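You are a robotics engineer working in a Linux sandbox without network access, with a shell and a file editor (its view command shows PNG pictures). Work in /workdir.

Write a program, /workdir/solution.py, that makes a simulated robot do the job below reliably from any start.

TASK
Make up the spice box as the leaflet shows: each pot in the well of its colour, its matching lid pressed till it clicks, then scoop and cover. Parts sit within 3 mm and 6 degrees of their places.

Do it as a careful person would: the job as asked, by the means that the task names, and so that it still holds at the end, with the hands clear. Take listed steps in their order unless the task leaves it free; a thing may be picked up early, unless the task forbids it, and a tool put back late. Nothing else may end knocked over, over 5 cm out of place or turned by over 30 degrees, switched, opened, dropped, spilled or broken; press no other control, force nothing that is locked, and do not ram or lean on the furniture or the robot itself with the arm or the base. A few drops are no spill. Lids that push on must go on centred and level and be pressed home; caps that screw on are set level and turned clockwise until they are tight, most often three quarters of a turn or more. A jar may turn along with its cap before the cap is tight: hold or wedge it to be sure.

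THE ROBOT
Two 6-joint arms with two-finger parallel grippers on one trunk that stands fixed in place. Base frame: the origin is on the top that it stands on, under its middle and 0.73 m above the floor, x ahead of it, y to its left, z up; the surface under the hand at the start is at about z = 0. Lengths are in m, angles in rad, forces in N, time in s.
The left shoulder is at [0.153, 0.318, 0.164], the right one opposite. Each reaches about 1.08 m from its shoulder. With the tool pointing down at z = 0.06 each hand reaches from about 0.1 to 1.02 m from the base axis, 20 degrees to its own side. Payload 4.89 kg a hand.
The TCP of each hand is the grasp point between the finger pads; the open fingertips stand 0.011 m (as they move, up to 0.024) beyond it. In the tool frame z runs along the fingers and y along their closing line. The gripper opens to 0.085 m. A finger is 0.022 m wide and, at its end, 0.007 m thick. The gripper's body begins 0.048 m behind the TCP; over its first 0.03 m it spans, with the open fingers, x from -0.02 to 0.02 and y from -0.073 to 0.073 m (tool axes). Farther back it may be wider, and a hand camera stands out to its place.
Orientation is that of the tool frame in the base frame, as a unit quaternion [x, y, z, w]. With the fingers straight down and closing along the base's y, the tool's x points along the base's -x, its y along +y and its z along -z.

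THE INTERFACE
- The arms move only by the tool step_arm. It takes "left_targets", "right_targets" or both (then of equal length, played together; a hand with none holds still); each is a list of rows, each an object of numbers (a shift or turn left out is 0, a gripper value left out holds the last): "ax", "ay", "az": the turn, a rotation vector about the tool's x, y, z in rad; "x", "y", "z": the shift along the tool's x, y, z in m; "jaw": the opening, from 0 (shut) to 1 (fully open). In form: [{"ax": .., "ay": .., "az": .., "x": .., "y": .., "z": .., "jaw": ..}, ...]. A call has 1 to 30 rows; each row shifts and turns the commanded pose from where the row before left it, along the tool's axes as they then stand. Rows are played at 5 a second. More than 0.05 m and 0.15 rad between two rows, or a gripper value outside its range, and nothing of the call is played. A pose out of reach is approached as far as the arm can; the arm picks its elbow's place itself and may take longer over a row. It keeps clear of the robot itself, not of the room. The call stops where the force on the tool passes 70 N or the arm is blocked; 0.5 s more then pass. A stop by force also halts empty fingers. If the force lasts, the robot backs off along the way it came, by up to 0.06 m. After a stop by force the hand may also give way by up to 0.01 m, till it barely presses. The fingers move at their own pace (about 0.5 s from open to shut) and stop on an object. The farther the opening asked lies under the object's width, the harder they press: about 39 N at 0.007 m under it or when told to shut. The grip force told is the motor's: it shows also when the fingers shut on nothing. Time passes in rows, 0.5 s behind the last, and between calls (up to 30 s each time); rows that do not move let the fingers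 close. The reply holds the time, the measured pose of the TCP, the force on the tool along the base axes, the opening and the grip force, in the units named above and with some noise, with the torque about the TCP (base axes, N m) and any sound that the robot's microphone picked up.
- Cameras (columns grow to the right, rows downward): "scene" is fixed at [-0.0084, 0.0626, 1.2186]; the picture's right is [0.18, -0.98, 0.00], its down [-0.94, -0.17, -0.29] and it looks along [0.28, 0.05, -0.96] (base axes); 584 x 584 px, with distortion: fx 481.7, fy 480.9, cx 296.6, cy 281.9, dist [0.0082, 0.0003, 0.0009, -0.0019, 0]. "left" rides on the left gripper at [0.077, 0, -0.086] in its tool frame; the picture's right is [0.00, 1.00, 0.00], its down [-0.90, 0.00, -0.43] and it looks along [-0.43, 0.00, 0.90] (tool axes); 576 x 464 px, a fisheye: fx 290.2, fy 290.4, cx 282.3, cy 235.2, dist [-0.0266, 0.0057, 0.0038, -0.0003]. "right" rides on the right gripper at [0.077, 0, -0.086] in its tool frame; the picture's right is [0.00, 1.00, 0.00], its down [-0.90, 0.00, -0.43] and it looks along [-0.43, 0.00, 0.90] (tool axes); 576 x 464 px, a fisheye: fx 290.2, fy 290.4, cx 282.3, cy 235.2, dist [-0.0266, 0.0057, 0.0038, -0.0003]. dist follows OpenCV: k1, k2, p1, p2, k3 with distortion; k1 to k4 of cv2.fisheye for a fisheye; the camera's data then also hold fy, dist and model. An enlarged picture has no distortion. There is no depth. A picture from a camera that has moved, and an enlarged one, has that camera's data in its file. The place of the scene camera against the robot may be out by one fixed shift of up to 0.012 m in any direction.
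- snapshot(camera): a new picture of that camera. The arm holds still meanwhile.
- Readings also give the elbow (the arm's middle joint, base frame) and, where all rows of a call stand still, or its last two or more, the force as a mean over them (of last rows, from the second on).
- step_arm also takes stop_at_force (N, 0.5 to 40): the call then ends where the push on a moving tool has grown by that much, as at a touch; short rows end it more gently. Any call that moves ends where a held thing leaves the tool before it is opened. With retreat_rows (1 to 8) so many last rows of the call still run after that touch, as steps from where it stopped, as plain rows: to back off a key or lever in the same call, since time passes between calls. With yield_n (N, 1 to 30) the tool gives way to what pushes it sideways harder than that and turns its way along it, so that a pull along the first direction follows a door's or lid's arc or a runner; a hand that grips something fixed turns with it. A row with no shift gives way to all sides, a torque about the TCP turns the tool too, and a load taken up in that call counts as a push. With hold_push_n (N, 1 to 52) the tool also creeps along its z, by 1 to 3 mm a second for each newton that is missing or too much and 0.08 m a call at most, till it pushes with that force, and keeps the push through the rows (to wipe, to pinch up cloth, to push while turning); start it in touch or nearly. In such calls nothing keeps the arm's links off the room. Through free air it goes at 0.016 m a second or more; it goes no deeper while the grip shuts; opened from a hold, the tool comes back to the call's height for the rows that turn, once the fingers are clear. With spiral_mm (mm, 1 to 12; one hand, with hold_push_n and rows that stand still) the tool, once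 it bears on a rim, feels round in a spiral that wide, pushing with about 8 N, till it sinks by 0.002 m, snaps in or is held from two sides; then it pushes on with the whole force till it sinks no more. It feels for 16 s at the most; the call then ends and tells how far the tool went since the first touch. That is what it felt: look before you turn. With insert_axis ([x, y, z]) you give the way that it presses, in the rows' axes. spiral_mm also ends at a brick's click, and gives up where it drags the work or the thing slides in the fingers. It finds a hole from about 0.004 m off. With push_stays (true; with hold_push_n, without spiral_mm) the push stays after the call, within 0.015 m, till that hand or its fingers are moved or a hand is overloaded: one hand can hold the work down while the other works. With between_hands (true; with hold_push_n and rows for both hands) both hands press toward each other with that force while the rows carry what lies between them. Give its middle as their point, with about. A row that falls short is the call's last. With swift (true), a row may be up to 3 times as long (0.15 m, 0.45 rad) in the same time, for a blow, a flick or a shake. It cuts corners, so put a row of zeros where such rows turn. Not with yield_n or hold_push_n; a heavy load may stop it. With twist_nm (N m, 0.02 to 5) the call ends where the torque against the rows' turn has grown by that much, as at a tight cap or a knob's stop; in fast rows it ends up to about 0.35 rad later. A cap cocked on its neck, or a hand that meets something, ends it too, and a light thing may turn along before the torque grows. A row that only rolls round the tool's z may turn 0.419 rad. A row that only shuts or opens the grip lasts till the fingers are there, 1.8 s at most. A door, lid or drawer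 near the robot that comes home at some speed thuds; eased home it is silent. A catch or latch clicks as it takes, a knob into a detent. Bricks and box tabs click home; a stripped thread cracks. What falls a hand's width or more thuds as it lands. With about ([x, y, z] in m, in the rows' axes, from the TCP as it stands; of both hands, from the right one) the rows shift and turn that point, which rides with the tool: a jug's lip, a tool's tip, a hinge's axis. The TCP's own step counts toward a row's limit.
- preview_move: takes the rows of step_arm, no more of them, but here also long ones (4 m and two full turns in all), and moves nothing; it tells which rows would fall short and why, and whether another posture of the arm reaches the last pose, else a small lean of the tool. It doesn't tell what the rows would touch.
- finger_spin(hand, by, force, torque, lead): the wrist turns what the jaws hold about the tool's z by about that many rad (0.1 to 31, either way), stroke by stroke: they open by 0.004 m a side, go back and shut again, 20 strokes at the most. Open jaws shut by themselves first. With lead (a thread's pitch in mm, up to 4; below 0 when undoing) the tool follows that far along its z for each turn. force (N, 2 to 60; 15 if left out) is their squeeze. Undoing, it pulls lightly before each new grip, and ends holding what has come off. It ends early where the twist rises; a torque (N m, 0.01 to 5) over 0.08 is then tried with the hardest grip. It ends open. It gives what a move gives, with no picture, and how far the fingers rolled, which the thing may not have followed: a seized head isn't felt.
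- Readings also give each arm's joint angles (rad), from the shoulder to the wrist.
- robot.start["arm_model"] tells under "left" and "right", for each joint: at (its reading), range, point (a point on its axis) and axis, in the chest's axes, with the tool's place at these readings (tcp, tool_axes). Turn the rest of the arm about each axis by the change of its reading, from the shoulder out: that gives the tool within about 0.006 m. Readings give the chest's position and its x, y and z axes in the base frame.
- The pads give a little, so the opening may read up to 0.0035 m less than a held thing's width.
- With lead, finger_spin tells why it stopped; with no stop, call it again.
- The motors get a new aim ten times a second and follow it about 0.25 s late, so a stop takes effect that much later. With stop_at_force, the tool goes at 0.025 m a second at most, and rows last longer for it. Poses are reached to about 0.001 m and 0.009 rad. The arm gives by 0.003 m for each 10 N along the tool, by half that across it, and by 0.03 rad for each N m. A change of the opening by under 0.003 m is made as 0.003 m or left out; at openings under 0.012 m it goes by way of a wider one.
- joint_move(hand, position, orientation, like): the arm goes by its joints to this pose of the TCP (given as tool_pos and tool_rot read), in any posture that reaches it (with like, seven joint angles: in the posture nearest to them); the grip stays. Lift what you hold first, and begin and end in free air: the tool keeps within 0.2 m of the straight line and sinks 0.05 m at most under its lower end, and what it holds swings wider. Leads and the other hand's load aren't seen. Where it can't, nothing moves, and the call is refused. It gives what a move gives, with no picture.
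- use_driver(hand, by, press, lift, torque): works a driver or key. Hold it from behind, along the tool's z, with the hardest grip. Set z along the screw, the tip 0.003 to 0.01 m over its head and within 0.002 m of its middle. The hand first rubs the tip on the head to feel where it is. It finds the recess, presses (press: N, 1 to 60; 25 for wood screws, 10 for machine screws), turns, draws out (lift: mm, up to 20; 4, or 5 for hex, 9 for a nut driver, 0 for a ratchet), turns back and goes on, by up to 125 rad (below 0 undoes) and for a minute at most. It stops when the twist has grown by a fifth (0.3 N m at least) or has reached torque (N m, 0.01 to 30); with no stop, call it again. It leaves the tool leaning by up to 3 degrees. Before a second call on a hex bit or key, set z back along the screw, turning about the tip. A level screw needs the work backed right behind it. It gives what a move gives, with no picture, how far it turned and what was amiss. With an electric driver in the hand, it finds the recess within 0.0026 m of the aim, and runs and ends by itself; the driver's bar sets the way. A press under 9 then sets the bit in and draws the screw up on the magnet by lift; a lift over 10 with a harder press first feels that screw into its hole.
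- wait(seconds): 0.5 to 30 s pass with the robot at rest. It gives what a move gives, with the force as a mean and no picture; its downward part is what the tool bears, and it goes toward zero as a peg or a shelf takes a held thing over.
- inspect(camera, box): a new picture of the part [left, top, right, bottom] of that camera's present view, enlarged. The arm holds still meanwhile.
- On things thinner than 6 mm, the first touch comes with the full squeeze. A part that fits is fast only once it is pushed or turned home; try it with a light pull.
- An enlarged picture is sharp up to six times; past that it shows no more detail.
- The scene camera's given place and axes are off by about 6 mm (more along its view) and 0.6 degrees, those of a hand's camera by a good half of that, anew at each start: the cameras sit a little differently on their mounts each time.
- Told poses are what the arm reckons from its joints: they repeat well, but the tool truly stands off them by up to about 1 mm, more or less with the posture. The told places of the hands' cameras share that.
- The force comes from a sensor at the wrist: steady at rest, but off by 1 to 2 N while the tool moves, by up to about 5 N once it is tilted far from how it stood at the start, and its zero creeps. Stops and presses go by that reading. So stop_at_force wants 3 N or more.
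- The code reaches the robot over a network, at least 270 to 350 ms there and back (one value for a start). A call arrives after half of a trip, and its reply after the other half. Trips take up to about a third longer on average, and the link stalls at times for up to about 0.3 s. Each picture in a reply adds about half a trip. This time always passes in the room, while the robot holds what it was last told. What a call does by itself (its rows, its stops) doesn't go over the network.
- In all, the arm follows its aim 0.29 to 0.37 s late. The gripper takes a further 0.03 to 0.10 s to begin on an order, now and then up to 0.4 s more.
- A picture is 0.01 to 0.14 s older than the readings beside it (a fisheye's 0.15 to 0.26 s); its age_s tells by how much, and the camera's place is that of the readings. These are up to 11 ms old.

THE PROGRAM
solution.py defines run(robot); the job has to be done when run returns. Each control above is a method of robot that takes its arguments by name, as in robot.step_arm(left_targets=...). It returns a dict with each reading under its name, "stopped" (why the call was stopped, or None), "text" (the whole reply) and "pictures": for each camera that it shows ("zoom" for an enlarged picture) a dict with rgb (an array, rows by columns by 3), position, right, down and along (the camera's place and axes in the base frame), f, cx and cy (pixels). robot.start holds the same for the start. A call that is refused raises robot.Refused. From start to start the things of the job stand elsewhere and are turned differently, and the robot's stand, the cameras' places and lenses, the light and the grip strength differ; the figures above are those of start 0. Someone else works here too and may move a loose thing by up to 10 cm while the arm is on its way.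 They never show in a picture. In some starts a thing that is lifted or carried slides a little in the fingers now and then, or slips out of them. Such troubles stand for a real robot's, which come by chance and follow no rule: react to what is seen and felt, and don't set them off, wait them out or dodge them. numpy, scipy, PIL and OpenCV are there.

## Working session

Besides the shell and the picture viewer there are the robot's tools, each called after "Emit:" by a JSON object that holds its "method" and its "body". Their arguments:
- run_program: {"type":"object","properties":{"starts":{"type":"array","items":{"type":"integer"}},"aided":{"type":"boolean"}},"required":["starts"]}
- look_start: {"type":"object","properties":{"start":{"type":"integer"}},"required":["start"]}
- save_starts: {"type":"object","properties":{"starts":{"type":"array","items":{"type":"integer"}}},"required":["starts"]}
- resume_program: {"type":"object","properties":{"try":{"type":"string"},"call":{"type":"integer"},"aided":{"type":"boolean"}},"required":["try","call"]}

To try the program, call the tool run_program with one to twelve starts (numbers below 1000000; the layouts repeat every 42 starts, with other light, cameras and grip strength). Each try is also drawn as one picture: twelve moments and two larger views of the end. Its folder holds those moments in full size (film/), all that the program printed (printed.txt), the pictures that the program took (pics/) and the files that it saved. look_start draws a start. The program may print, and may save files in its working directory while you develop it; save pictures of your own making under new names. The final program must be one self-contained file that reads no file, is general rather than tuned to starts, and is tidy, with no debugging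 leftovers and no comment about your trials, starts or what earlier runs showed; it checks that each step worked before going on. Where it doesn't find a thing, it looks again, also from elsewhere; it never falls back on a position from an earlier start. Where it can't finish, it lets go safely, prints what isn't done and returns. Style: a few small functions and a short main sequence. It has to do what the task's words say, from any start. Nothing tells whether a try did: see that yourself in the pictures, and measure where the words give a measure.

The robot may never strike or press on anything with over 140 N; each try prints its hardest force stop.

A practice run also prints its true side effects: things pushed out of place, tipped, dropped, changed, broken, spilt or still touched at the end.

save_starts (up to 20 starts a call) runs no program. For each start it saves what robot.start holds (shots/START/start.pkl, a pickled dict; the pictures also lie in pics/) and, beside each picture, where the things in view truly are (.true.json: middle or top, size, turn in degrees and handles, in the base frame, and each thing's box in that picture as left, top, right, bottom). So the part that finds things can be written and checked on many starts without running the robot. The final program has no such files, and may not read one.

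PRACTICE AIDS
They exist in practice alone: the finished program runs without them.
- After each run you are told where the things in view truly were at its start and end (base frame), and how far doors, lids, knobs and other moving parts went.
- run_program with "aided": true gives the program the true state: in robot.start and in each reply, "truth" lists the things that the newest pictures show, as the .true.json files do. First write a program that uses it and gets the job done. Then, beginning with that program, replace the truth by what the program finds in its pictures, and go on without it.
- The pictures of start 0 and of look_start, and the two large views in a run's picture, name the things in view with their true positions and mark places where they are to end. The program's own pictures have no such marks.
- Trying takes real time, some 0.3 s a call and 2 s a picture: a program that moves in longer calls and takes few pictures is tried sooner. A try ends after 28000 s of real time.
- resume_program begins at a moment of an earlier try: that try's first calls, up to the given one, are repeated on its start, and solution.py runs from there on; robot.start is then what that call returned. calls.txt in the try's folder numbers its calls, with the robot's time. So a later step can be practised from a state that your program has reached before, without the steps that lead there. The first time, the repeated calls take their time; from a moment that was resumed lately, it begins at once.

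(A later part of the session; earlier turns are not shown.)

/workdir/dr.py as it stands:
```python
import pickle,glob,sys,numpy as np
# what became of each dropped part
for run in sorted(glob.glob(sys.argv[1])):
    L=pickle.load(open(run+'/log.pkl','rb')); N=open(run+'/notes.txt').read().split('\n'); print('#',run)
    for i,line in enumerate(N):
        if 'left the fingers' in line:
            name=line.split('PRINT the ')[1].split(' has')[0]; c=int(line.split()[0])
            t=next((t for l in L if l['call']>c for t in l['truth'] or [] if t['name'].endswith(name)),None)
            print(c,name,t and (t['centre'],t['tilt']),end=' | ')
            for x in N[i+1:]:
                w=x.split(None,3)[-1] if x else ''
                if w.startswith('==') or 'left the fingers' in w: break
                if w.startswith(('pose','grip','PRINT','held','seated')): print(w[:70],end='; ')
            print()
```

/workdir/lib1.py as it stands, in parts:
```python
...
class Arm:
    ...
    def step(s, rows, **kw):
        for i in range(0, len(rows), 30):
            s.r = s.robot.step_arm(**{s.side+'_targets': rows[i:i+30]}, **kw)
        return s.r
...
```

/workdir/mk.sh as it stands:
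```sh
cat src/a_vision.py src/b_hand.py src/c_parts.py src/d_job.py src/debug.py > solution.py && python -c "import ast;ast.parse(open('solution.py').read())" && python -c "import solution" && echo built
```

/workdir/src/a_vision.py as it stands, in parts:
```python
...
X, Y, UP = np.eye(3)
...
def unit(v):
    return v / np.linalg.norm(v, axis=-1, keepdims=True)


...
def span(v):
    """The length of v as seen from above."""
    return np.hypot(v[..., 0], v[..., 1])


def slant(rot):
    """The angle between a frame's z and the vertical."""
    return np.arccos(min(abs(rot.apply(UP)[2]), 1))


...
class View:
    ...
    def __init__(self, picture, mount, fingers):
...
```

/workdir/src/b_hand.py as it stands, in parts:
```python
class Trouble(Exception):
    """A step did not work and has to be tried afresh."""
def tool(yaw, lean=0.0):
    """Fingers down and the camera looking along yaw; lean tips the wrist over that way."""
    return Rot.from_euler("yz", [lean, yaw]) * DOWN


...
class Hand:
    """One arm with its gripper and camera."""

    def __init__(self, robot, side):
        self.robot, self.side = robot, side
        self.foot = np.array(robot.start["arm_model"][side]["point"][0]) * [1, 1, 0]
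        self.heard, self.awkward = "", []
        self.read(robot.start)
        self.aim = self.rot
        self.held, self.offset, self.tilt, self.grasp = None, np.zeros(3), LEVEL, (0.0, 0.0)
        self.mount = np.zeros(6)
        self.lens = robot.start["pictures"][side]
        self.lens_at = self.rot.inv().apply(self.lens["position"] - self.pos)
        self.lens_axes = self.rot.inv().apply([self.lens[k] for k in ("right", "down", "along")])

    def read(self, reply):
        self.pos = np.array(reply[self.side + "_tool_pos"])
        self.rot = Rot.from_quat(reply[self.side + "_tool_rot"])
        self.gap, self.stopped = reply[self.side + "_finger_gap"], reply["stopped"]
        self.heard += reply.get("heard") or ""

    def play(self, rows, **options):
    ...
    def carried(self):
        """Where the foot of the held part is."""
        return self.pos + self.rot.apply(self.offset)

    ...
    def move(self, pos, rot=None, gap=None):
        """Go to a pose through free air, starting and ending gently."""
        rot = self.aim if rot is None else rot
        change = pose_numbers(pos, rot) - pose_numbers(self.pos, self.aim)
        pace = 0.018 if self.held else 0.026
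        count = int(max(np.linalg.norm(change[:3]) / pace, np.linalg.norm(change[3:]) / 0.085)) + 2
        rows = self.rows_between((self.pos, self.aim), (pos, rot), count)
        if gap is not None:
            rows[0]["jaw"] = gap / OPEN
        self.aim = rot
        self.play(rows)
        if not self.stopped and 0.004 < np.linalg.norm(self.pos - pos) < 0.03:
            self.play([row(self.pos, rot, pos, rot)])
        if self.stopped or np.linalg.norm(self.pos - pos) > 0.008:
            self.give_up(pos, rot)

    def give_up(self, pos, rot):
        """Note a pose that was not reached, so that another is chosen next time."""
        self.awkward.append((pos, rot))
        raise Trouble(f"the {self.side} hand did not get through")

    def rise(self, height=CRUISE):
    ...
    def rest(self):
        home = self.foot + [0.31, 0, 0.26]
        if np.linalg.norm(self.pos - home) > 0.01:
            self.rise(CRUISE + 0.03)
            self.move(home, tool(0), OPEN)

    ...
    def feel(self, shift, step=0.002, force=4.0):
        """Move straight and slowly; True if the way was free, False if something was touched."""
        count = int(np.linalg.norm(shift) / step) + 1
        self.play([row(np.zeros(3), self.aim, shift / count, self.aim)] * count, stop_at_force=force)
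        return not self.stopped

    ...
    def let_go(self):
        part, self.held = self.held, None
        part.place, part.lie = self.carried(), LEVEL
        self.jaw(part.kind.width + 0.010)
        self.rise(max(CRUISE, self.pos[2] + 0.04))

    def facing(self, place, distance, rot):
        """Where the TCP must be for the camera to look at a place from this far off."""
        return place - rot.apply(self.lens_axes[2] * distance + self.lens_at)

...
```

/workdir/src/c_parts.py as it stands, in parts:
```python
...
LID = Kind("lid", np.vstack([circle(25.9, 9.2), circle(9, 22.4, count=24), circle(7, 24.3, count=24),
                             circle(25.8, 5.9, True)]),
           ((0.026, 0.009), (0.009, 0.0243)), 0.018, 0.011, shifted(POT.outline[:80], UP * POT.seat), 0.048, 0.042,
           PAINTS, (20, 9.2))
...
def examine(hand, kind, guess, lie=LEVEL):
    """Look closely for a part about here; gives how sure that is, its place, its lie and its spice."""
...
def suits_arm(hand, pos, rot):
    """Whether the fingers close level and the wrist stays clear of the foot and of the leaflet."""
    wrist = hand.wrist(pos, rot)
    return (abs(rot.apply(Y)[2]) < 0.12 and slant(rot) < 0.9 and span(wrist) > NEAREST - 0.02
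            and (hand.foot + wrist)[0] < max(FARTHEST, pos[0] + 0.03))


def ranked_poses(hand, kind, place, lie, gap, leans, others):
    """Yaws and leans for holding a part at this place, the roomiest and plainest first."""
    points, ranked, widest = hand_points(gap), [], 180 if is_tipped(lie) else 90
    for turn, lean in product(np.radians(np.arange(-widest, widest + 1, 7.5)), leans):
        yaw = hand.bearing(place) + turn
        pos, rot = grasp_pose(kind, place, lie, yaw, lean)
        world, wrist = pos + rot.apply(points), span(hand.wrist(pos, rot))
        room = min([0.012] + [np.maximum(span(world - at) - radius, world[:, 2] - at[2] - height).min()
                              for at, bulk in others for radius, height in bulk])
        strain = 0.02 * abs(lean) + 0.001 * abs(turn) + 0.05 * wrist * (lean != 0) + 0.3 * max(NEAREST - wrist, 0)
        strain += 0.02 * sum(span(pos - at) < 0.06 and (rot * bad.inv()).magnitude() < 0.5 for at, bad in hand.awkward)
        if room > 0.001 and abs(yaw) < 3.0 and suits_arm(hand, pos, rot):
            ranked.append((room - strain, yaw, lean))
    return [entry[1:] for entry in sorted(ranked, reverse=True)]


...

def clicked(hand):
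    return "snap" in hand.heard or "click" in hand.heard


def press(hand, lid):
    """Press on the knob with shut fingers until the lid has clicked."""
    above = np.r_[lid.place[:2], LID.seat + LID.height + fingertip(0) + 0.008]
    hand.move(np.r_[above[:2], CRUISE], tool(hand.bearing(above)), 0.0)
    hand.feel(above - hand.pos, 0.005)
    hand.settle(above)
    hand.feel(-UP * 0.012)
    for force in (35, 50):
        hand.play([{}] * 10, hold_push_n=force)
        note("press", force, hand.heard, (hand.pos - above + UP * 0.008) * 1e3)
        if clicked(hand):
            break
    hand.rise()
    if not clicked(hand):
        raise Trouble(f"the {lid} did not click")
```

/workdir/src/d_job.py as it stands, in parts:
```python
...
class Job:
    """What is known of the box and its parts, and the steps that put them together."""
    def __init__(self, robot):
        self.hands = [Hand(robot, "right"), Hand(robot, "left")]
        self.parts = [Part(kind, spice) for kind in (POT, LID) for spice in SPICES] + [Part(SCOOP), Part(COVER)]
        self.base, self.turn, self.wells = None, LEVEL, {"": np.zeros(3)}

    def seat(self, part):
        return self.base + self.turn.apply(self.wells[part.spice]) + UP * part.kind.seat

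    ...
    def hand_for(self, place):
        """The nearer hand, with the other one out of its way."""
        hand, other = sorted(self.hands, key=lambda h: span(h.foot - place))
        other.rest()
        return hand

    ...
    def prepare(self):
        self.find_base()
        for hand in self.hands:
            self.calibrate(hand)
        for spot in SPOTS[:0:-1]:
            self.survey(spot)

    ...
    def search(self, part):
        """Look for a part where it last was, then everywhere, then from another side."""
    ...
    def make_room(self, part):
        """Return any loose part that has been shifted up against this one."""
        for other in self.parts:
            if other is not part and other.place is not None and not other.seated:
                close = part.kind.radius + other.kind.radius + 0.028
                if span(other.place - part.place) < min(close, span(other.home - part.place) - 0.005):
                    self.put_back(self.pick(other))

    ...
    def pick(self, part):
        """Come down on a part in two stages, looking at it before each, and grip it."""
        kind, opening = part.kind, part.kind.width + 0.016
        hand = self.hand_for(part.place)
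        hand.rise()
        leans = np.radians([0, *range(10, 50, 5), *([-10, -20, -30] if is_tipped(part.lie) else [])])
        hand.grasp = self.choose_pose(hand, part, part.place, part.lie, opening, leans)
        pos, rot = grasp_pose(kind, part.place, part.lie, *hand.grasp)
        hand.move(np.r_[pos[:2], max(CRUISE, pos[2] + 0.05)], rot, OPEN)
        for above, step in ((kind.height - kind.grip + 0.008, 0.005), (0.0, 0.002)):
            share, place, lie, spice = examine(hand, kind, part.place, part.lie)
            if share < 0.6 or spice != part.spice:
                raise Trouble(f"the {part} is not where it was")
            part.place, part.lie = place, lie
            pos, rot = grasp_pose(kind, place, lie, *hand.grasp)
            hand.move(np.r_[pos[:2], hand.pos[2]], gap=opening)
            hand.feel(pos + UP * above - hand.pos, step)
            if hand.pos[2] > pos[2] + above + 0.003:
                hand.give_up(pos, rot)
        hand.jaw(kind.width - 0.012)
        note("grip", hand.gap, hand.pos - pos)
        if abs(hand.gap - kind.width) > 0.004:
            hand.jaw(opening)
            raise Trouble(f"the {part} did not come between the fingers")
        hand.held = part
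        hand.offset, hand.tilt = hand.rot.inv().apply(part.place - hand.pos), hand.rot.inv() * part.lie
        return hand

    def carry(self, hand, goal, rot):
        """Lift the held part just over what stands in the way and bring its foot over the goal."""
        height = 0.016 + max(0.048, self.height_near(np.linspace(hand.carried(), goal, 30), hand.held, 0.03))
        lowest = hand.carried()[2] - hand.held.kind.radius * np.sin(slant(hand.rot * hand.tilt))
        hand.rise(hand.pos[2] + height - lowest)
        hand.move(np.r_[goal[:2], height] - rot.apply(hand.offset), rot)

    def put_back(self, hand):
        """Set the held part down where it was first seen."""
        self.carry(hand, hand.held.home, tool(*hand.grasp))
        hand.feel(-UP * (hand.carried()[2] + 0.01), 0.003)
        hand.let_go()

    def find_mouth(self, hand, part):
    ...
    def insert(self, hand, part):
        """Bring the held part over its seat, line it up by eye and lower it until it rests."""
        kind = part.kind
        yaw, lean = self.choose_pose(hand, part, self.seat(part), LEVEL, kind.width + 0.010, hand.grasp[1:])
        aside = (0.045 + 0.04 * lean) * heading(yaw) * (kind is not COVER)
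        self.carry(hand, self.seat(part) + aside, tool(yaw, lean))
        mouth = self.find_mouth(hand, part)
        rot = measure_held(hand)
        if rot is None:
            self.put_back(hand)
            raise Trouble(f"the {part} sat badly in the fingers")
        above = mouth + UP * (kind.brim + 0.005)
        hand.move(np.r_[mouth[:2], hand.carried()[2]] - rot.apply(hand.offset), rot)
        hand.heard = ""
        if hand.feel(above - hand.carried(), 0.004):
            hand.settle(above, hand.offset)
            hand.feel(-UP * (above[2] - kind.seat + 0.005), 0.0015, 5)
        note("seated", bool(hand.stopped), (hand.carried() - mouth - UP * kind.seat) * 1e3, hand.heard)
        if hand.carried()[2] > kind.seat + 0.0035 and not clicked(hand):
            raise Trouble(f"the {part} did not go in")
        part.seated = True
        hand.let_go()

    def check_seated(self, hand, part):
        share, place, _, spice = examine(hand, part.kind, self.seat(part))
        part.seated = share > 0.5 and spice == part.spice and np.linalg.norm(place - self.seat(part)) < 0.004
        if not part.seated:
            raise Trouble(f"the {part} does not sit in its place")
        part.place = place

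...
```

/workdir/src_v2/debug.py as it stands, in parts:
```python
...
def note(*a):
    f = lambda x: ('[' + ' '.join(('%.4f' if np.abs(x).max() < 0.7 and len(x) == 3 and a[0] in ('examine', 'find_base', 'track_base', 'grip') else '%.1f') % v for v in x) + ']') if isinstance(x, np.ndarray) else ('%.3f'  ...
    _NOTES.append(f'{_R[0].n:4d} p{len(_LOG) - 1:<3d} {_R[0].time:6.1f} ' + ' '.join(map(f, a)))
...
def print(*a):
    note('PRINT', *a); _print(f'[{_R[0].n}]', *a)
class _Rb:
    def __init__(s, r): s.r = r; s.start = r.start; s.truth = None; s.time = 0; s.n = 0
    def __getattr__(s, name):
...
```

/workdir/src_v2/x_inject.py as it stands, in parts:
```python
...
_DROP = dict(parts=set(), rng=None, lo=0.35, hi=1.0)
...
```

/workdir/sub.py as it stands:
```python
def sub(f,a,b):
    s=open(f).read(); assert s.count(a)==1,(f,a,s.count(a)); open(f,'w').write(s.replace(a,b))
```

```bash
cd /workdir && rm -rf src_v2 && cp -r src src_v2 && python - <<'E'
from sub import sub
C='src/c_parts.py'; D='src/d_job.py'; B='src/b_hand.py'; A='src/a_vision.py'
sub(C,'''        strain += 0.02 * sum(span(pos - at) < 0.06 and (rot * bad.inv()).magnitude() < 0.5 for at, bad in hand.awkward)
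        if room > 0.001 and abs(yaw) < 3.0 and suits_arm(hand, pos, rot):
            ranked.append((room - strain, yaw, lean))
    return [entry[1:] for entry in sorted(ranked, reverse=True)]
''','''        failures = sum(span(pos - at) < 0.06 and (rot * bad.inv()).magnitude() < 0.5 for at, bad in hand.awkward)
        if room > -0.003 and abs(yaw) < 3.0 and suits_arm(hand, pos, rot):
            ranked.append((failures, max(0.001 - room, 0), strain - room, yaw, lean))
    return [entry[-2:] for entry in sorted(ranked)]
''')
# one record of sounds for both hands
sub(B,'''    def __init__(self, robot, side):
        self.robot, self.side = robot, side
''','''    def __init__(self, robot, side, sounds):
        self.robot, self.side, self.sounds = robot, side, sounds
''')
sub(B,'''        self.heard, self.awkward = "", []
        self.read(robot.start)
        self.aim = self.rot
''','''        self.read(robot.start)
        self.aim, self.awkward = self.rot, []
''')
sub(B,'''        self.heard += reply.get("heard") or ""
''','''        if reply.get("heard"):
            self.sounds.append(reply["heard"])

    def clicked(self):
        return any("snap" in sound or "click" in sound for sound in self.sounds)
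''')
sub(B,'''    def give_up(self, pos, rot):
        """Note a pose that was not reached, so that another is chosen next time."""
        self.awkward.append((pos, rot))
        raise Trouble(f"the {self.side} hand did not get through")
''','''    def give_up(self, pos, rot, reason):
        """Note a pose that was not reached, so that another is chosen next time."""
        self.awkward.append((pos, rot))
        raise Trouble(reason)
''')
sub(B,"            self.give_up(pos, rot)\n",'            self.give_up(pos, rot, f"the {self.side} hand did not get through")\n')
sub(B,'''    def facing(self''','''    def set_down(self):
        self.feel(-UP * (self.carried()[2] + 0.01), 0.003)
        self.let_go()

    def facing(self''')
sub(C,'''def clicked(hand):
    return "snap" in hand.heard or "click" in hand.heard


''','')
sub(C,'''note("press", force, hand.heard, (hand.pos - above + UP * 0.008) * 1e3)
        if clicked(hand):''','''note("press", force, hand.sounds, (hand.pos - above + UP * 0.008) * 1e3)
        if hand.clicked():''')
sub(C,"    if not clicked(hand):","    if not hand.clicked():")
sub(D,'''        self.hands = [Hand(robot, "right"), Hand(robot, "left")]
''','''        self.robot, self.sounds = robot, []
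        self.hands = [Hand(robot, side, self.sounds) for side in ("right", "left")]
''')
sub(D,"                hand.give_up(pos, rot)\n",'                hand.give_up(pos, rot, f"the fingers met something on their way to the {part}")\n')
sub(D,'''        hand.feel(-UP * (hand.carried()[2] + 0.01), 0.003)
        hand.let_go()
''','''        hand.set_down()
''')
sub(D,'        hand.heard = ""\n','        self.sounds.clear()\n')
sub(D,"* 1e3, hand.heard)","* 1e3, hand.sounds)")
sub(D,'''and not clicked(hand):
            raise Trouble(f"the {part} did not go in")
        part.seated = True
        hand.let_go()
''','''and not hand.clicked():
            hand.give_up(hand.pos, hand.rot, f"the {part} did not go in")
        hand.let_go()
''')
s=open(D).read()
a=s.index('    def check_seated(')
s=s[:a]+'''    def in_seat(self, part):
        return np.linalg.norm(part.place - self.seat(part)) < 0.004 and slant(part.lie) < 0.1

    def check_seated(self, hand, part):
        share, part.place, part.lie, spice = examine(hand, part.kind, self.seat(part))
        part.seated = share > 0.5 and spice == part.spice and self.in_seat(part)
        if not part.seated:
            raise Trouble(f"the {part} does not sit in its place")

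    def take_stock(self, part):
        """Find out how things stand with a part, and clear the way to it."""
        for hand in self.hands:
            if hand.held is part:
                return
            if hand.held:
                self.put_back(hand)
        self.search(part)
        part.seated = self.in_seat(part)
        if not part.seated:
            self.make_room(part)

    def install(self, part, again):
        """Take up the work on a part wherever it stands, and finish it."""
        if again or part.place is None:
            self.take_stock(part)
        if part.seated:
            hand = self.hand_for(part.place)
        else:
            hand = next((h for h in self.hands if h.held), None) or self.pick(part)
            self.insert(hand, part)
            self.check_seated(hand, part)
        if part.kind is LID:
            press(hand, part)
        part.done = True

    def withdraw(self, again):
        """Put back what is still held, or else set it down where it is, and take both hands away."""
        for hand in self.hands:
            if hand.held and again:
                hand.set_down()
            elif hand.held:
                self.put_back(hand)
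        for hand in self.hands:
            hand.rest()

    def persist(self, step, tries):
        """Repeat a step, telling it whether it has failed before; False if it never goes through."""
        for count in range(tries):
            try:
                step(count > 0)
                return True
            except (Trouble, self.robot.Refused) as trouble:
                print(trouble)
        return False


def run(robot):
    job = Job(robot)
    if job.persist(lambda again: job.prepare(), 3):
        for part in job.parts:
            note("==", str(part))
            if not job.persist(lambda again: job.install(part, again), 6):
                break
    job.persist(job.withdraw, 3)
    undone = [str(part) for part in job.parts if not part.done]
    print("Not done: " + ", ".join(undone) if undone else "The spice box is made up.")
'''
open(D,'w').write(s)
sub('src/debug.py',"s.r = r; s.start = r.start;","s.r = r; s.Refused = r.Refused; s.start = r.start;")
E
sh mk.sh; grep -n "heard\|seated" src/[a-d]_*.py
```

```text
built
src/b_hand.py:39:        if reply.get("heard"):
src/b_hand.py:40:            self.sounds.append(reply["heard"])
src/c_parts.py:65:    seated: bool = False
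src/d_job.py:20:        found = [(self.seat(p) if p.seated else p.place, p.kind.bulk) for p in self.parts
src/d_job.py:65:        tops.update({p.spice: shifted(p.kind.outline[:-40], UP * p.kind.seat) for p in self.parts if p.seated})
src/d_job.py:100:                if part is lost or (place[2] < 0.012 and not part.seated):
src/d_job.py:117:            if other is not part and other.place is not None and not other.seated:
src/d_job.py:199:        note("seated", bool(hand.stopped), (hand.carried() - mouth - UP * kind.seat) * 1e3, hand.sounds)
src/d_job.py:207:    def check_seated(self, hand, part):
src/d_job.py:209:        part.seated = share > 0.5 and spice == part.spice and self.in_seat(part)
src/d_job.py:210:        if not part.seated:
src/d_job.py:221:        part.seated = self.in_seat(part)
src/d_job.py:222:        if not part.seated:
src/d_job.py:229:        if part.seated:
src/d_job.py:234:            self.check_seated(hand, part)
```

```bash
cd /workdir && python - <<'E'
from sub import sub
D='src/d_job.py'
sub(D,'        self.sounds.clear()\n','')
sub(D,'        part.done = True\n','        part.done = True\n        self.sounds.clear()\n')
E
cat > src/x_mix.py <<'E'

_install = Job.install
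def _install2(self, part, again):
    if str(part) == 'pepper lid' and not again:
        cover = self.parts[-1]; was = cover.place.copy(); hand = self.pick(cover)
        way = unit((part.place - was) * [1, 1, 0]); side = np.cross(UP, way) * _DROP['rng'].choice([-1, 1])
        self.carry(hand, was + 0.022 * way + 0.012 * side, tool(*hand.grasp)); hand.set_down(); note('SHIFTED', cover.place - was); cover.place = was
    return _install(self, part, again)
Job.install = _install2
_run0 = run
def run(robot):
    _DROP['rng']=np.random.default_rng(int(robot.start['pictures']['left']['rgb'].sum()))
    _DROP['parts']|={'mint lid', 'chilli lid', 'salt lid'}; _DROP['lo']=0.05
    _run0(robot)
E
cat src/a_vision.py src/b_hand.py src/c_parts.py src/d_job.py src/x_inject.py src/x_mix.py src/debug.py > solution.py && python -c "import solution"
```

```text
(no output)
```

Emit:
{"method": "run_program", "body": {"starts": [61,49,58,50], "aided": true}}

```text
start 61: the program ran to its end; ended at 2154 s after 1193 calls; force stops 0; side effects: none; picture: runs/026_start61/film.png
truly, at the start (base frame, m): spice box base middle [0.373, -0.122, 0.013], turned -85.0 degrees; chilli pot middle [0.386, 0.192, 0.024], turned -98.0 degrees; turmeric pot middle [0.314, 0.291, 0.024], turned -98.0 degrees; mint pot middle [0.373, 0.106, 0.024], turned -98.0 degrees; salt pot middle [0.289, 0.118, 0.024], turned -98.0 degrees; cumin pot middle [0.302, 0.204, 0.024], turned -98.0 degrees; pepper pot middle [0.399, 0.278, 0.024], turned -98.0 degrees; spice scoop middle [0.46, 0.181, 0.034], turned -98.0 degrees; spice box cover middle [0.362, -0.403, 0.05], turned -85.0 degrees; chilli lid middle [0.217, 0.217, 0.016], turned -98.0 degrees; turmeric lid middle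 [0.208, -0.505, 0.016], turned -85.0 degrees; mint lid middle [0.193, -0.331, 0.016], turned -85.0 degrees; salt lid middle [0.229, 0.303, 0.016], turned -98.0 degrees; cumin lid middle [0.204, 0.131, 0.016], turned -98.0 degrees; pepper lid middle [0.2, -0.418, 0.016], turned -85.0 degrees; spice box leaflet middle [0.627, -0.118, 0.133], turned -89.0 degrees
truly, at the end (base frame, m): spice box base middle [0.373, -0.122, 0.013], turned -85.0 degrees; chilli pot middle [0.379, -0.188, 0.028], turned -163.0 degrees; turmeric pot middle [0.433, -0.15, 0.028], turned -113.0 degrees; mint pot middle [0.427, -0.084, 0.028], turned -99.0 degrees; salt pot middle [0.367, -0.055, 0.028], turned -50.0 degrees; cumin pot middle [0.312, -0.095, 0.028], turned -120.0 degrees; pepper pot middle [0.318, -0.16, 0.028], turned -142.0 degrees; spice scoop middle [0.46, 0.181, 0.034], turned -98.0 degrees; spice box cover middle [0.362, -0.403, 0.05], turned -85.0 degrees; chilli lid middle [0.217, 0.217, 0.016], turned -98.0 degrees; turmeric lid middle [0.208, -0.505, 0.016], turned -85.0 degrees; mint lid middle [0.216, -0.226, 0.014], turned -60.0 degrees; salt lid middle [0.229, 0.303, 0.016], turned -98.0 degrees; cumin lid middle [0.204, 0.131, 0.016], turned -98.0 degrees; pepper lid middle [0.2, -0.418, 0.016], turned -85.0 degrees; spice cover tray middle [0.321, -0.407, 0.006], turned -85.0 degrees
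[85] the mint pot is not where it was
[274] the mint lid has left the fingers
[512] the mint lid is not to be seen
[681] the mint lid is not to be seen
[850] the mint lid is not to be seen
[1022] the mint lid is not to be seen
[1192] the mint lid is not to be seen
[1193] Not done: mint lid, turmeric lid, chilli lid, pepper lid, cumin lid, salt lid, scoop, cover
calls 1193 pictures 998 time 2153.9

start 49: the program ran to its end; ended at 1155 s after 667 calls; force stops 0; side effects: none; picture: runs/026_start49/film.png
truly, at the start (base frame, m): spice box base middle [0.354, -0.054, 0.013], turned -86.0 degrees; chilli pot middle [0.389, 0.23, 0.024], turned -90.0 degrees; turmeric pot middle [0.303, 0.316, 0.024], turned -90.0 degrees; mint pot middle [0.389, 0.143, 0.024], turned -90.0 degrees; salt pot middle [0.304, 0.142, 0.024], turned -90.0 degrees; cumin pot middle [0.304, 0.229, 0.024], turned -90.0 degrees; pepper pot middle [0.388, 0.317, 0.024], turned -90.0 degrees; spice scoop middle [0.464, 0.23, 0.034], turned -90.0 degrees; spice box cover middle [0.357, -0.352, 0.05], turned -78.0 degrees; chilli lid middle [0.218, 0.229, 0.016], turned -90.0 degrees; turmeric lid middle [0.215, -0.47, 0.016], turned -78.0 degrees; mint lid middle [0.18, -0.299, 0.016], turned -78.0 degrees; salt lid middle [0.217, 0.316, 0.016], turned -90.0 degrees; cumin lid middle [0.218, 0.142, 0.016], turned -90.0 degrees; pepper lid middle [0.198, -0.385, 0.016], turned -78.0 degrees; spice box leaflet middle [0.615, -0.059, 0.133], turned -91.0 degrees
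truly, at the end (base frame, m): spice box base middle [0.355, -0.055, 0.013], turned -86.0 degrees; chilli pot middle [0.36, -0.122, 0.028], turned -166.0 degrees; turmeric pot middle [0.416, -0.084, 0.028], turned -113.0 degrees; mint pot middle [0.411, -0.016, 0.028], turned -101.0 degrees; salt pot middle [0.351, 0.012, 0.028], turned -43.0 degrees; cumin pot middle [0.295, -0.026, 0.028], turned -113.0 degrees; pepper pot middle [0.299, -0.091, 0.028], turned -137.0 degrees; spice scoop middle [0.355, -0.055, 0.038], turned -124.0 degrees; spice box cover middle [0.355, -0.055, 0.054], turned -40.0 degrees; chilli lid middle [0.36, -0.122, 0.055], turned -173.0 degrees; turmeric lid middle [0.416, -0.084, 0.054], turned 28.0 degrees; mint lid middle [0.411, -0.016, 0.055], turned -48.0 degrees; salt lid middle [0.351, 0.012, 0.054], turned -132.0 degrees; cumin lid middle [0.295, -0.026, 0.054], turned -92.0 degrees; pepper lid middle [0.299, -0.091, 0.055], turned 51.0 degrees; spice cover tray middle [0.316, -0.36, 0.006], turned -78.0 degrees
[239] the mint lid has left the fingers
[346] the chilli lid has left the fingers
[439] the fingers met something on their way to the pepper lid
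[551] the salt lid has left the fingers
[667] The spice box is made up.
calls 667 pictures 257 time 1155.3

start 58: the program ran to its end; ended at 2670 s after 1468 calls; force stops 0; side effects: none; picture: runs/026_start58/film.png
truly, at the start (base frame, m): spice box base middle [0.345, -0.094, 0.013], turned -96.0 degrees; chilli pot middle [0.387, 0.209, 0.024], turned -83.0 degrees; turmeric pot middle [0.292, 0.286, 0.024], turned -83.0 degrees; mint pot middle [0.397, 0.123, 0.024], turned -83.0 degrees; salt pot middle [0.312, 0.113, 0.024], turned -83.0 degrees; cumin pot middle [0.302, 0.199, 0.024], turned -83.0 degrees; pepper pot middle [0.377, 0.296, 0.024], turned -83.0 degrees; spice scoop middle [0.461, 0.218, 0.034], turned -83.0 degrees; spice box cover middle [0.357, -0.412, 0.05], turned -102.0 degrees; chilli lid middle [0.217, 0.189, 0.016], turned -83.0 degrees; turmeric lid middle [0.18, -0.464, 0.016], turned -102.0 degrees; mint lid middle [0.216, -0.294, 0.016], turned -102.0 degrees; salt lid middle [0.207, 0.276, 0.016], turned -83.0 degrees; cumin lid middle [0.227, 0.103, 0.016], turned -83.0 degrees; pepper lid middle [0.198, -0.379, 0.016], turned -102.0 degrees; spice box leaflet middle [0.625, -0.11, 0.133], turned -90.0 degrees
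truly, at the end (base frame, m): spice box base middle [0.346, -0.094, 0.013], turned -96.0 degrees; chilli pot middle [0.339, -0.161, 0.028], turned -168.0 degrees; turmeric pot middle [0.401, -0.133, 0.028], turned -112.0 degrees; mint pot middle [0.407, -0.066, 0.028], turned -96.0 degrees; salt pot middle [0.351, -0.028, 0.028], turned -45.0 degrees; cumin pot middle [0.291, -0.056, 0.028], turned -105.0 degrees; pepper pot middle [0.285, -0.122, 0.028], turned -129.0 degrees; spice scoop middle [0.461, 0.218, 0.034], turned -83.0 degrees; spice box cover middle [0.357, -0.413, 0.05], turned -102.0 degrees; chilli lid middle [0.338, -0.161, 0.055], turned -94.0 degrees; turmeric lid middle [0.401, -0.133, 0.054], turned 27.0 degrees; mint lid middle [0.407, -0.066, 0.054], turned -177.0 degrees; salt lid middle [0.29, 0.082, 0.018], turned -167.0 degrees; cumin lid middle [0.291, -0.056, 0.054], turned -101.0 degrees; pepper lid middle [0.285, -0.122, 0.054], turned 130.0 degrees; spice cover tray middle [0.316, -0.404, 0.006], turned -102.0 degrees
[242] the mint lid has left the fingers
[358] the chilli lid has left the fingers
[447] the fingers met something on their way to the pepper lid
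[523] the cumin lid is not where it was
[601] the salt lid has left the fingers
[832] the salt lid is not to be seen
[989] the salt lid is not to be seen
[1148] the salt lid is not to be seen
[1306] the salt lid is not to be seen
[1467] the salt lid is not to be seen
[1468] Not done: salt lid, scoop, cover
calls 1468 pictures 1070 time 2670.2

start 50: the program ran to its end; ended at 1138 s after 627 calls; force stops 0; side effects: none; picture: runs/026_start50/film.png
truly, at the start (base frame, m): spice box base middle [0.34, -0.06, 0.013], turned -90.0 degrees; chilli pot middle [0.391, 0.223, 0.024], turned -88.0 degrees; turmeric pot middle [0.302, 0.306, 0.024], turned -88.0 degrees; mint pot middle [0.394, 0.136, 0.024], turned -88.0 degrees; salt pot middle [0.309, 0.132, 0.024], turned -88.0 degrees; cumin pot middle [0.306, 0.219, 0.024], turned -88.0 degrees; pepper pot middle [0.387, 0.309, 0.024], turned -88.0 degrees; spice scoop middle [0.466, 0.226, 0.034], turned -88.0 degrees; spice box cover middle [0.356, -0.345, 0.05], turned -95.0 degrees; chilli lid middle [0.22, 0.216, 0.016], turned -88.0 degrees; turmeric lid middle [0.186, -0.416, 0.016], turned -95.0 degrees; mint lid middle [0.203, -0.243, 0.016], turned -95.0 degrees; salt lid middle [0.216, 0.302, 0.016], turned -88.0 degrees; cumin lid middle [0.224, 0.129, 0.016], turned -88.0 degrees; pepper lid middle [0.195, -0.33, 0.016], turned -95.0 degrees; spice box leaflet middle [0.627, -0.047, 0.133], turned -92.0 degrees
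truly, at the end (base frame, m): spice box base middle [0.341, -0.06, 0.013], turned -90.0 degrees; chilli pot middle [0.341, -0.126, 0.028], turned -172.0 degrees; turmeric pot middle [0.4, -0.093, 0.028], turned -112.0 degrees; mint pot middle [0.399, -0.025, 0.028], turned -100.0 degrees; salt pot middle [0.341, 0.007, 0.028], turned -49.0 degrees; cumin pot middle [0.284, -0.027, 0.028], turned -112.0 degrees; pepper pot middle [0.283, -0.092, 0.028], turned -136.0 degrees; spice scoop middle [0.341, -0.059, 0.038], turned -122.0 degrees; spice box cover middle [0.341, -0.059, 0.054], turned -57.0 degrees; chilli lid middle [0.341, -0.126, 0.055], turned -37.0 degrees; turmeric lid middle [0.4, -0.093, 0.054], turned 29.0 degrees; mint lid middle [0.399, -0.026, 0.055], turned 144.0 degrees; salt lid middle [0.341, 0.007, 0.054], turned 156.0 degrees; cumin lid middle [0.284, -0.027, 0.054], turned -90.0 degrees; pepper lid middle [0.283, -0.092, 0.054], turned 122.0 degrees; spice cover tray middle [0.315, -0.341, 0.006], turned -95.0 degrees
[228] the mint lid has left the fingers
[345] the chilli lid has left the fingers
[505] the salt lid has left the fingers
[584] the cover is not where it was
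[627] The spice box is made up.
calls 627 pictures 254 time 1138.2
```

```bash
cd /workdir && python dr.py 'runs/026*' | cut -c1-330; for s in 49 58 50; do echo "# $s"; sed -n '/== pepper lid/,/== cumin lid/p' runs/026_start$s/notes.txt | grep -v "examine\|track_base\|mouth" | cut -c1-110; done
```

```text
# runs/026_start49
239 mint lid ([0.297, -0.091, 0.055], 0) | pose mint lid [54.3 0.0]; grip 0.018 [0.0001 0.0005 0.0002]; pose mint lid [49.1 0.0]; held [0.1 0.5 -0.6] [-0.2 0.1] 0.910; seated True [-0.1 0.5 0.7] []; 
346 chilli lid ([0.245, 0.146, 0.027], 37) | pose chilli lid [2.9 0.0]; grip 0.018 [-0.0002 0.0000 0.0000]; pose chilli lid [-61.2 0.0]; held [-0.5 0.4 -0.3] [1.7 0.6] 0.944; seated True [-0.1 0.4 0.6] []; 
551 salt lid ([0.246, 0.211, 0.016], 0) | pose salt lid [-48.2 0.0]; grip 0.018 [0.0002 -0.0002 0.0004]; pose salt lid [-54.5 0.0]; held [0.0 0.2 0.2] [0.3 -0.3] 0.957; seated True [-0.0 -0.1 1.0] []; 
# runs/026_start50
228 mint lid ([0.398, -0.091, 0.057], 15) | pose mint lid [74.4 0.0]; grip 0.018 [0.0006 -0.0003 -0.0003]; pose mint lid [49.3 0.0]; held [0.5 -0.5 -0.2] [0.6 -0.3] 0.931; seated True [0.1 0.1 0.6] []; 
345 chilli lid ([0.326, -0.053, 0.045], 22) | pose chilli lid [-5.5 0.0]; grip 0.018 [0.0000 -0.0003 0.0002]; pose chilli lid [46.2 0.0]; held [0.5 0.1 -0.1] [0.8 -1.0] 0.894; seated True [-0.2 -0.2 0.6] []; 
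505 salt lid ([0.222, 0.285, 0.016], 0) | pose salt lid [-39.9 15.0]; grip 0.018 [0.0002 -0.0001 -0.0004]; pose salt lid [-145.8 15.0]; held [0.0 -0.2 0.7] [0.4 0.0] 0.866; seated True [0.1 -0.1 1.2] []; 
# runs/026_start58
242 mint lid ([0.363, -0.231, 0.012], 0) | pose mint lid [84.5 0.0]; grip 0.018 [-0.0001 -0.0006 -0.0004]; pose mint lid [45.6 0.0]; held [0.2 -0.0 0.3] [-0.3 -0.0] 0.914; seated True [0.4 0.4 1.0] []; 
358 chilli lid ([0.273, 0.026, 0.012], 0) | pose chilli lid [-61.7 0.0]; grip 0.018 [-0.0001 0.0002 0.0002]; pose chilli lid [-64.4 0.0]; held [1.3 0.4 -0.8] [-0.1 0.1] 0.894; seated True [0.2 -0.2 0.6] []; 
601 salt lid ([0.29, 0.082, 0.018], 142) | PRINT the salt lid is not to be seen; PRINT the salt lid is not to be seen; PRINT the salt lid is not to be seen; PRINT the salt lid is not to be seen; PRINT the salt lid is not to be seen; PRINT Not done: salt lid, scoop, cover; 
# runs/026_start61
274 mint lid ([0.216, -0.226, 0.014], 142) | PRINT the mint lid is not to be seen; PRINT the mint lid is not to be seen; PRINT the mint lid is not to be seen; PRINT the mint lid is not to be seen; PRINT the mint lid is not to be seen; PRINT Not done: mint lid, turmeric lid, chilli lid, pepper lid, cumin ; 
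# 49
 415 p177  711.1 == pepper lid
 418 p177  718.0 pose cover [13.1 0.0]
 426 p179  731.6 grip 0.030 [0.0004 -0.0004 -0.0004]
 431 p179  743.0 SHIFTED [-0.0 0.0 -0.0]
 432 p179  743.0 pose pepper lid [14.2 30.0]
 439 p181  756.8 PRINT the fingers met something on their way to the pepper lid
 458 p197  761.3 pose cover [15.4 0.0]
 466 p199  808.9 grip 0.030 [-0.0000 0.0009 0.0001]
 473 p199  820.3 pose pepper lid [14.4 25.0]
 481 p201  836.2 grip 0.018 [-0.0001 -0.0005 0.0006]
 482 p201  836.2 pose pepper lid [143.9 25.0]
 487 p204  845.0 held [-0.4 0.3 0.2] [0.3 -0.2] 0.900
 494 p204  859.0 seated True [0.6 -0.2 1.0] []
 502 p205  876.2 press 35 ['snap'] [0.8 0.3 0.2]
 504 p205  878.8 == cumin lid
# 58
 423 p186  753.9 == pepper lid
 426 p186  761.2 pose cover [1.6 0.0]
 434 p188  775.5 grip 0.029 [-0.0004 0.0003 -0.0000]
 439 p188  787.2 SHIFTED [-0.0 -0.0 0.0]
 440 p188  787.2 pose pepper lid [-6.2 30.0]
 447 p190  801.1 PRINT the fingers met something on their way to the pepper lid
 471 p211  805.8 pose cover [0.0 0.0]
 479 p213  857.2 grip 0.029 [0.0006 0.0000 0.0006]
 485 p213  869.2 pose pepper lid [91.5 45.0]
 493 p215  888.2 grip 0.018 [-0.0001 -0.0001 -0.0001]
 494 p215  888.2 pose pepper lid [-37.1 45.0]
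 499 p218  897.3 held [0.0 -0.1 -0.0] [0.4 0.2] 0.893
 502 p218  907.9 seated True [0.3 -0.4 1.1] []
 513 p219  929.5 press 35 ['snap'] [0.2 0.3 -0.6]
 515 p219  932.3 == cumin lid
# 50
 411 p180  726.6 == pepper lid
 412 p180  726.6 pose cover [14.2 0.0]
 420 p182  741.6 grip 0.029 [0.0001 0.0001 0.0005]
 425 p182  753.3 SHIFTED [-0.0 -0.0 0.0]
 428 p182  753.3 pose pepper lid [108.4 45.0]
 436 p184  772.9 grip 0.018 [-0.0004 -0.0003 0.0004]
 437 p184  772.9 pose pepper lid [-34.3 45.0]
 443 p187  783.4 held [0.6 0.6 -0.0] [-0.0 -0.6] 0.904
 449 p187  797.3 seated True [-0.1 0.3 1.0] []
 456 p188  814.1 press 35 ['snap'] [0.5 0.5 -1.4]
 458 p188  816.8 == cumin lid
```

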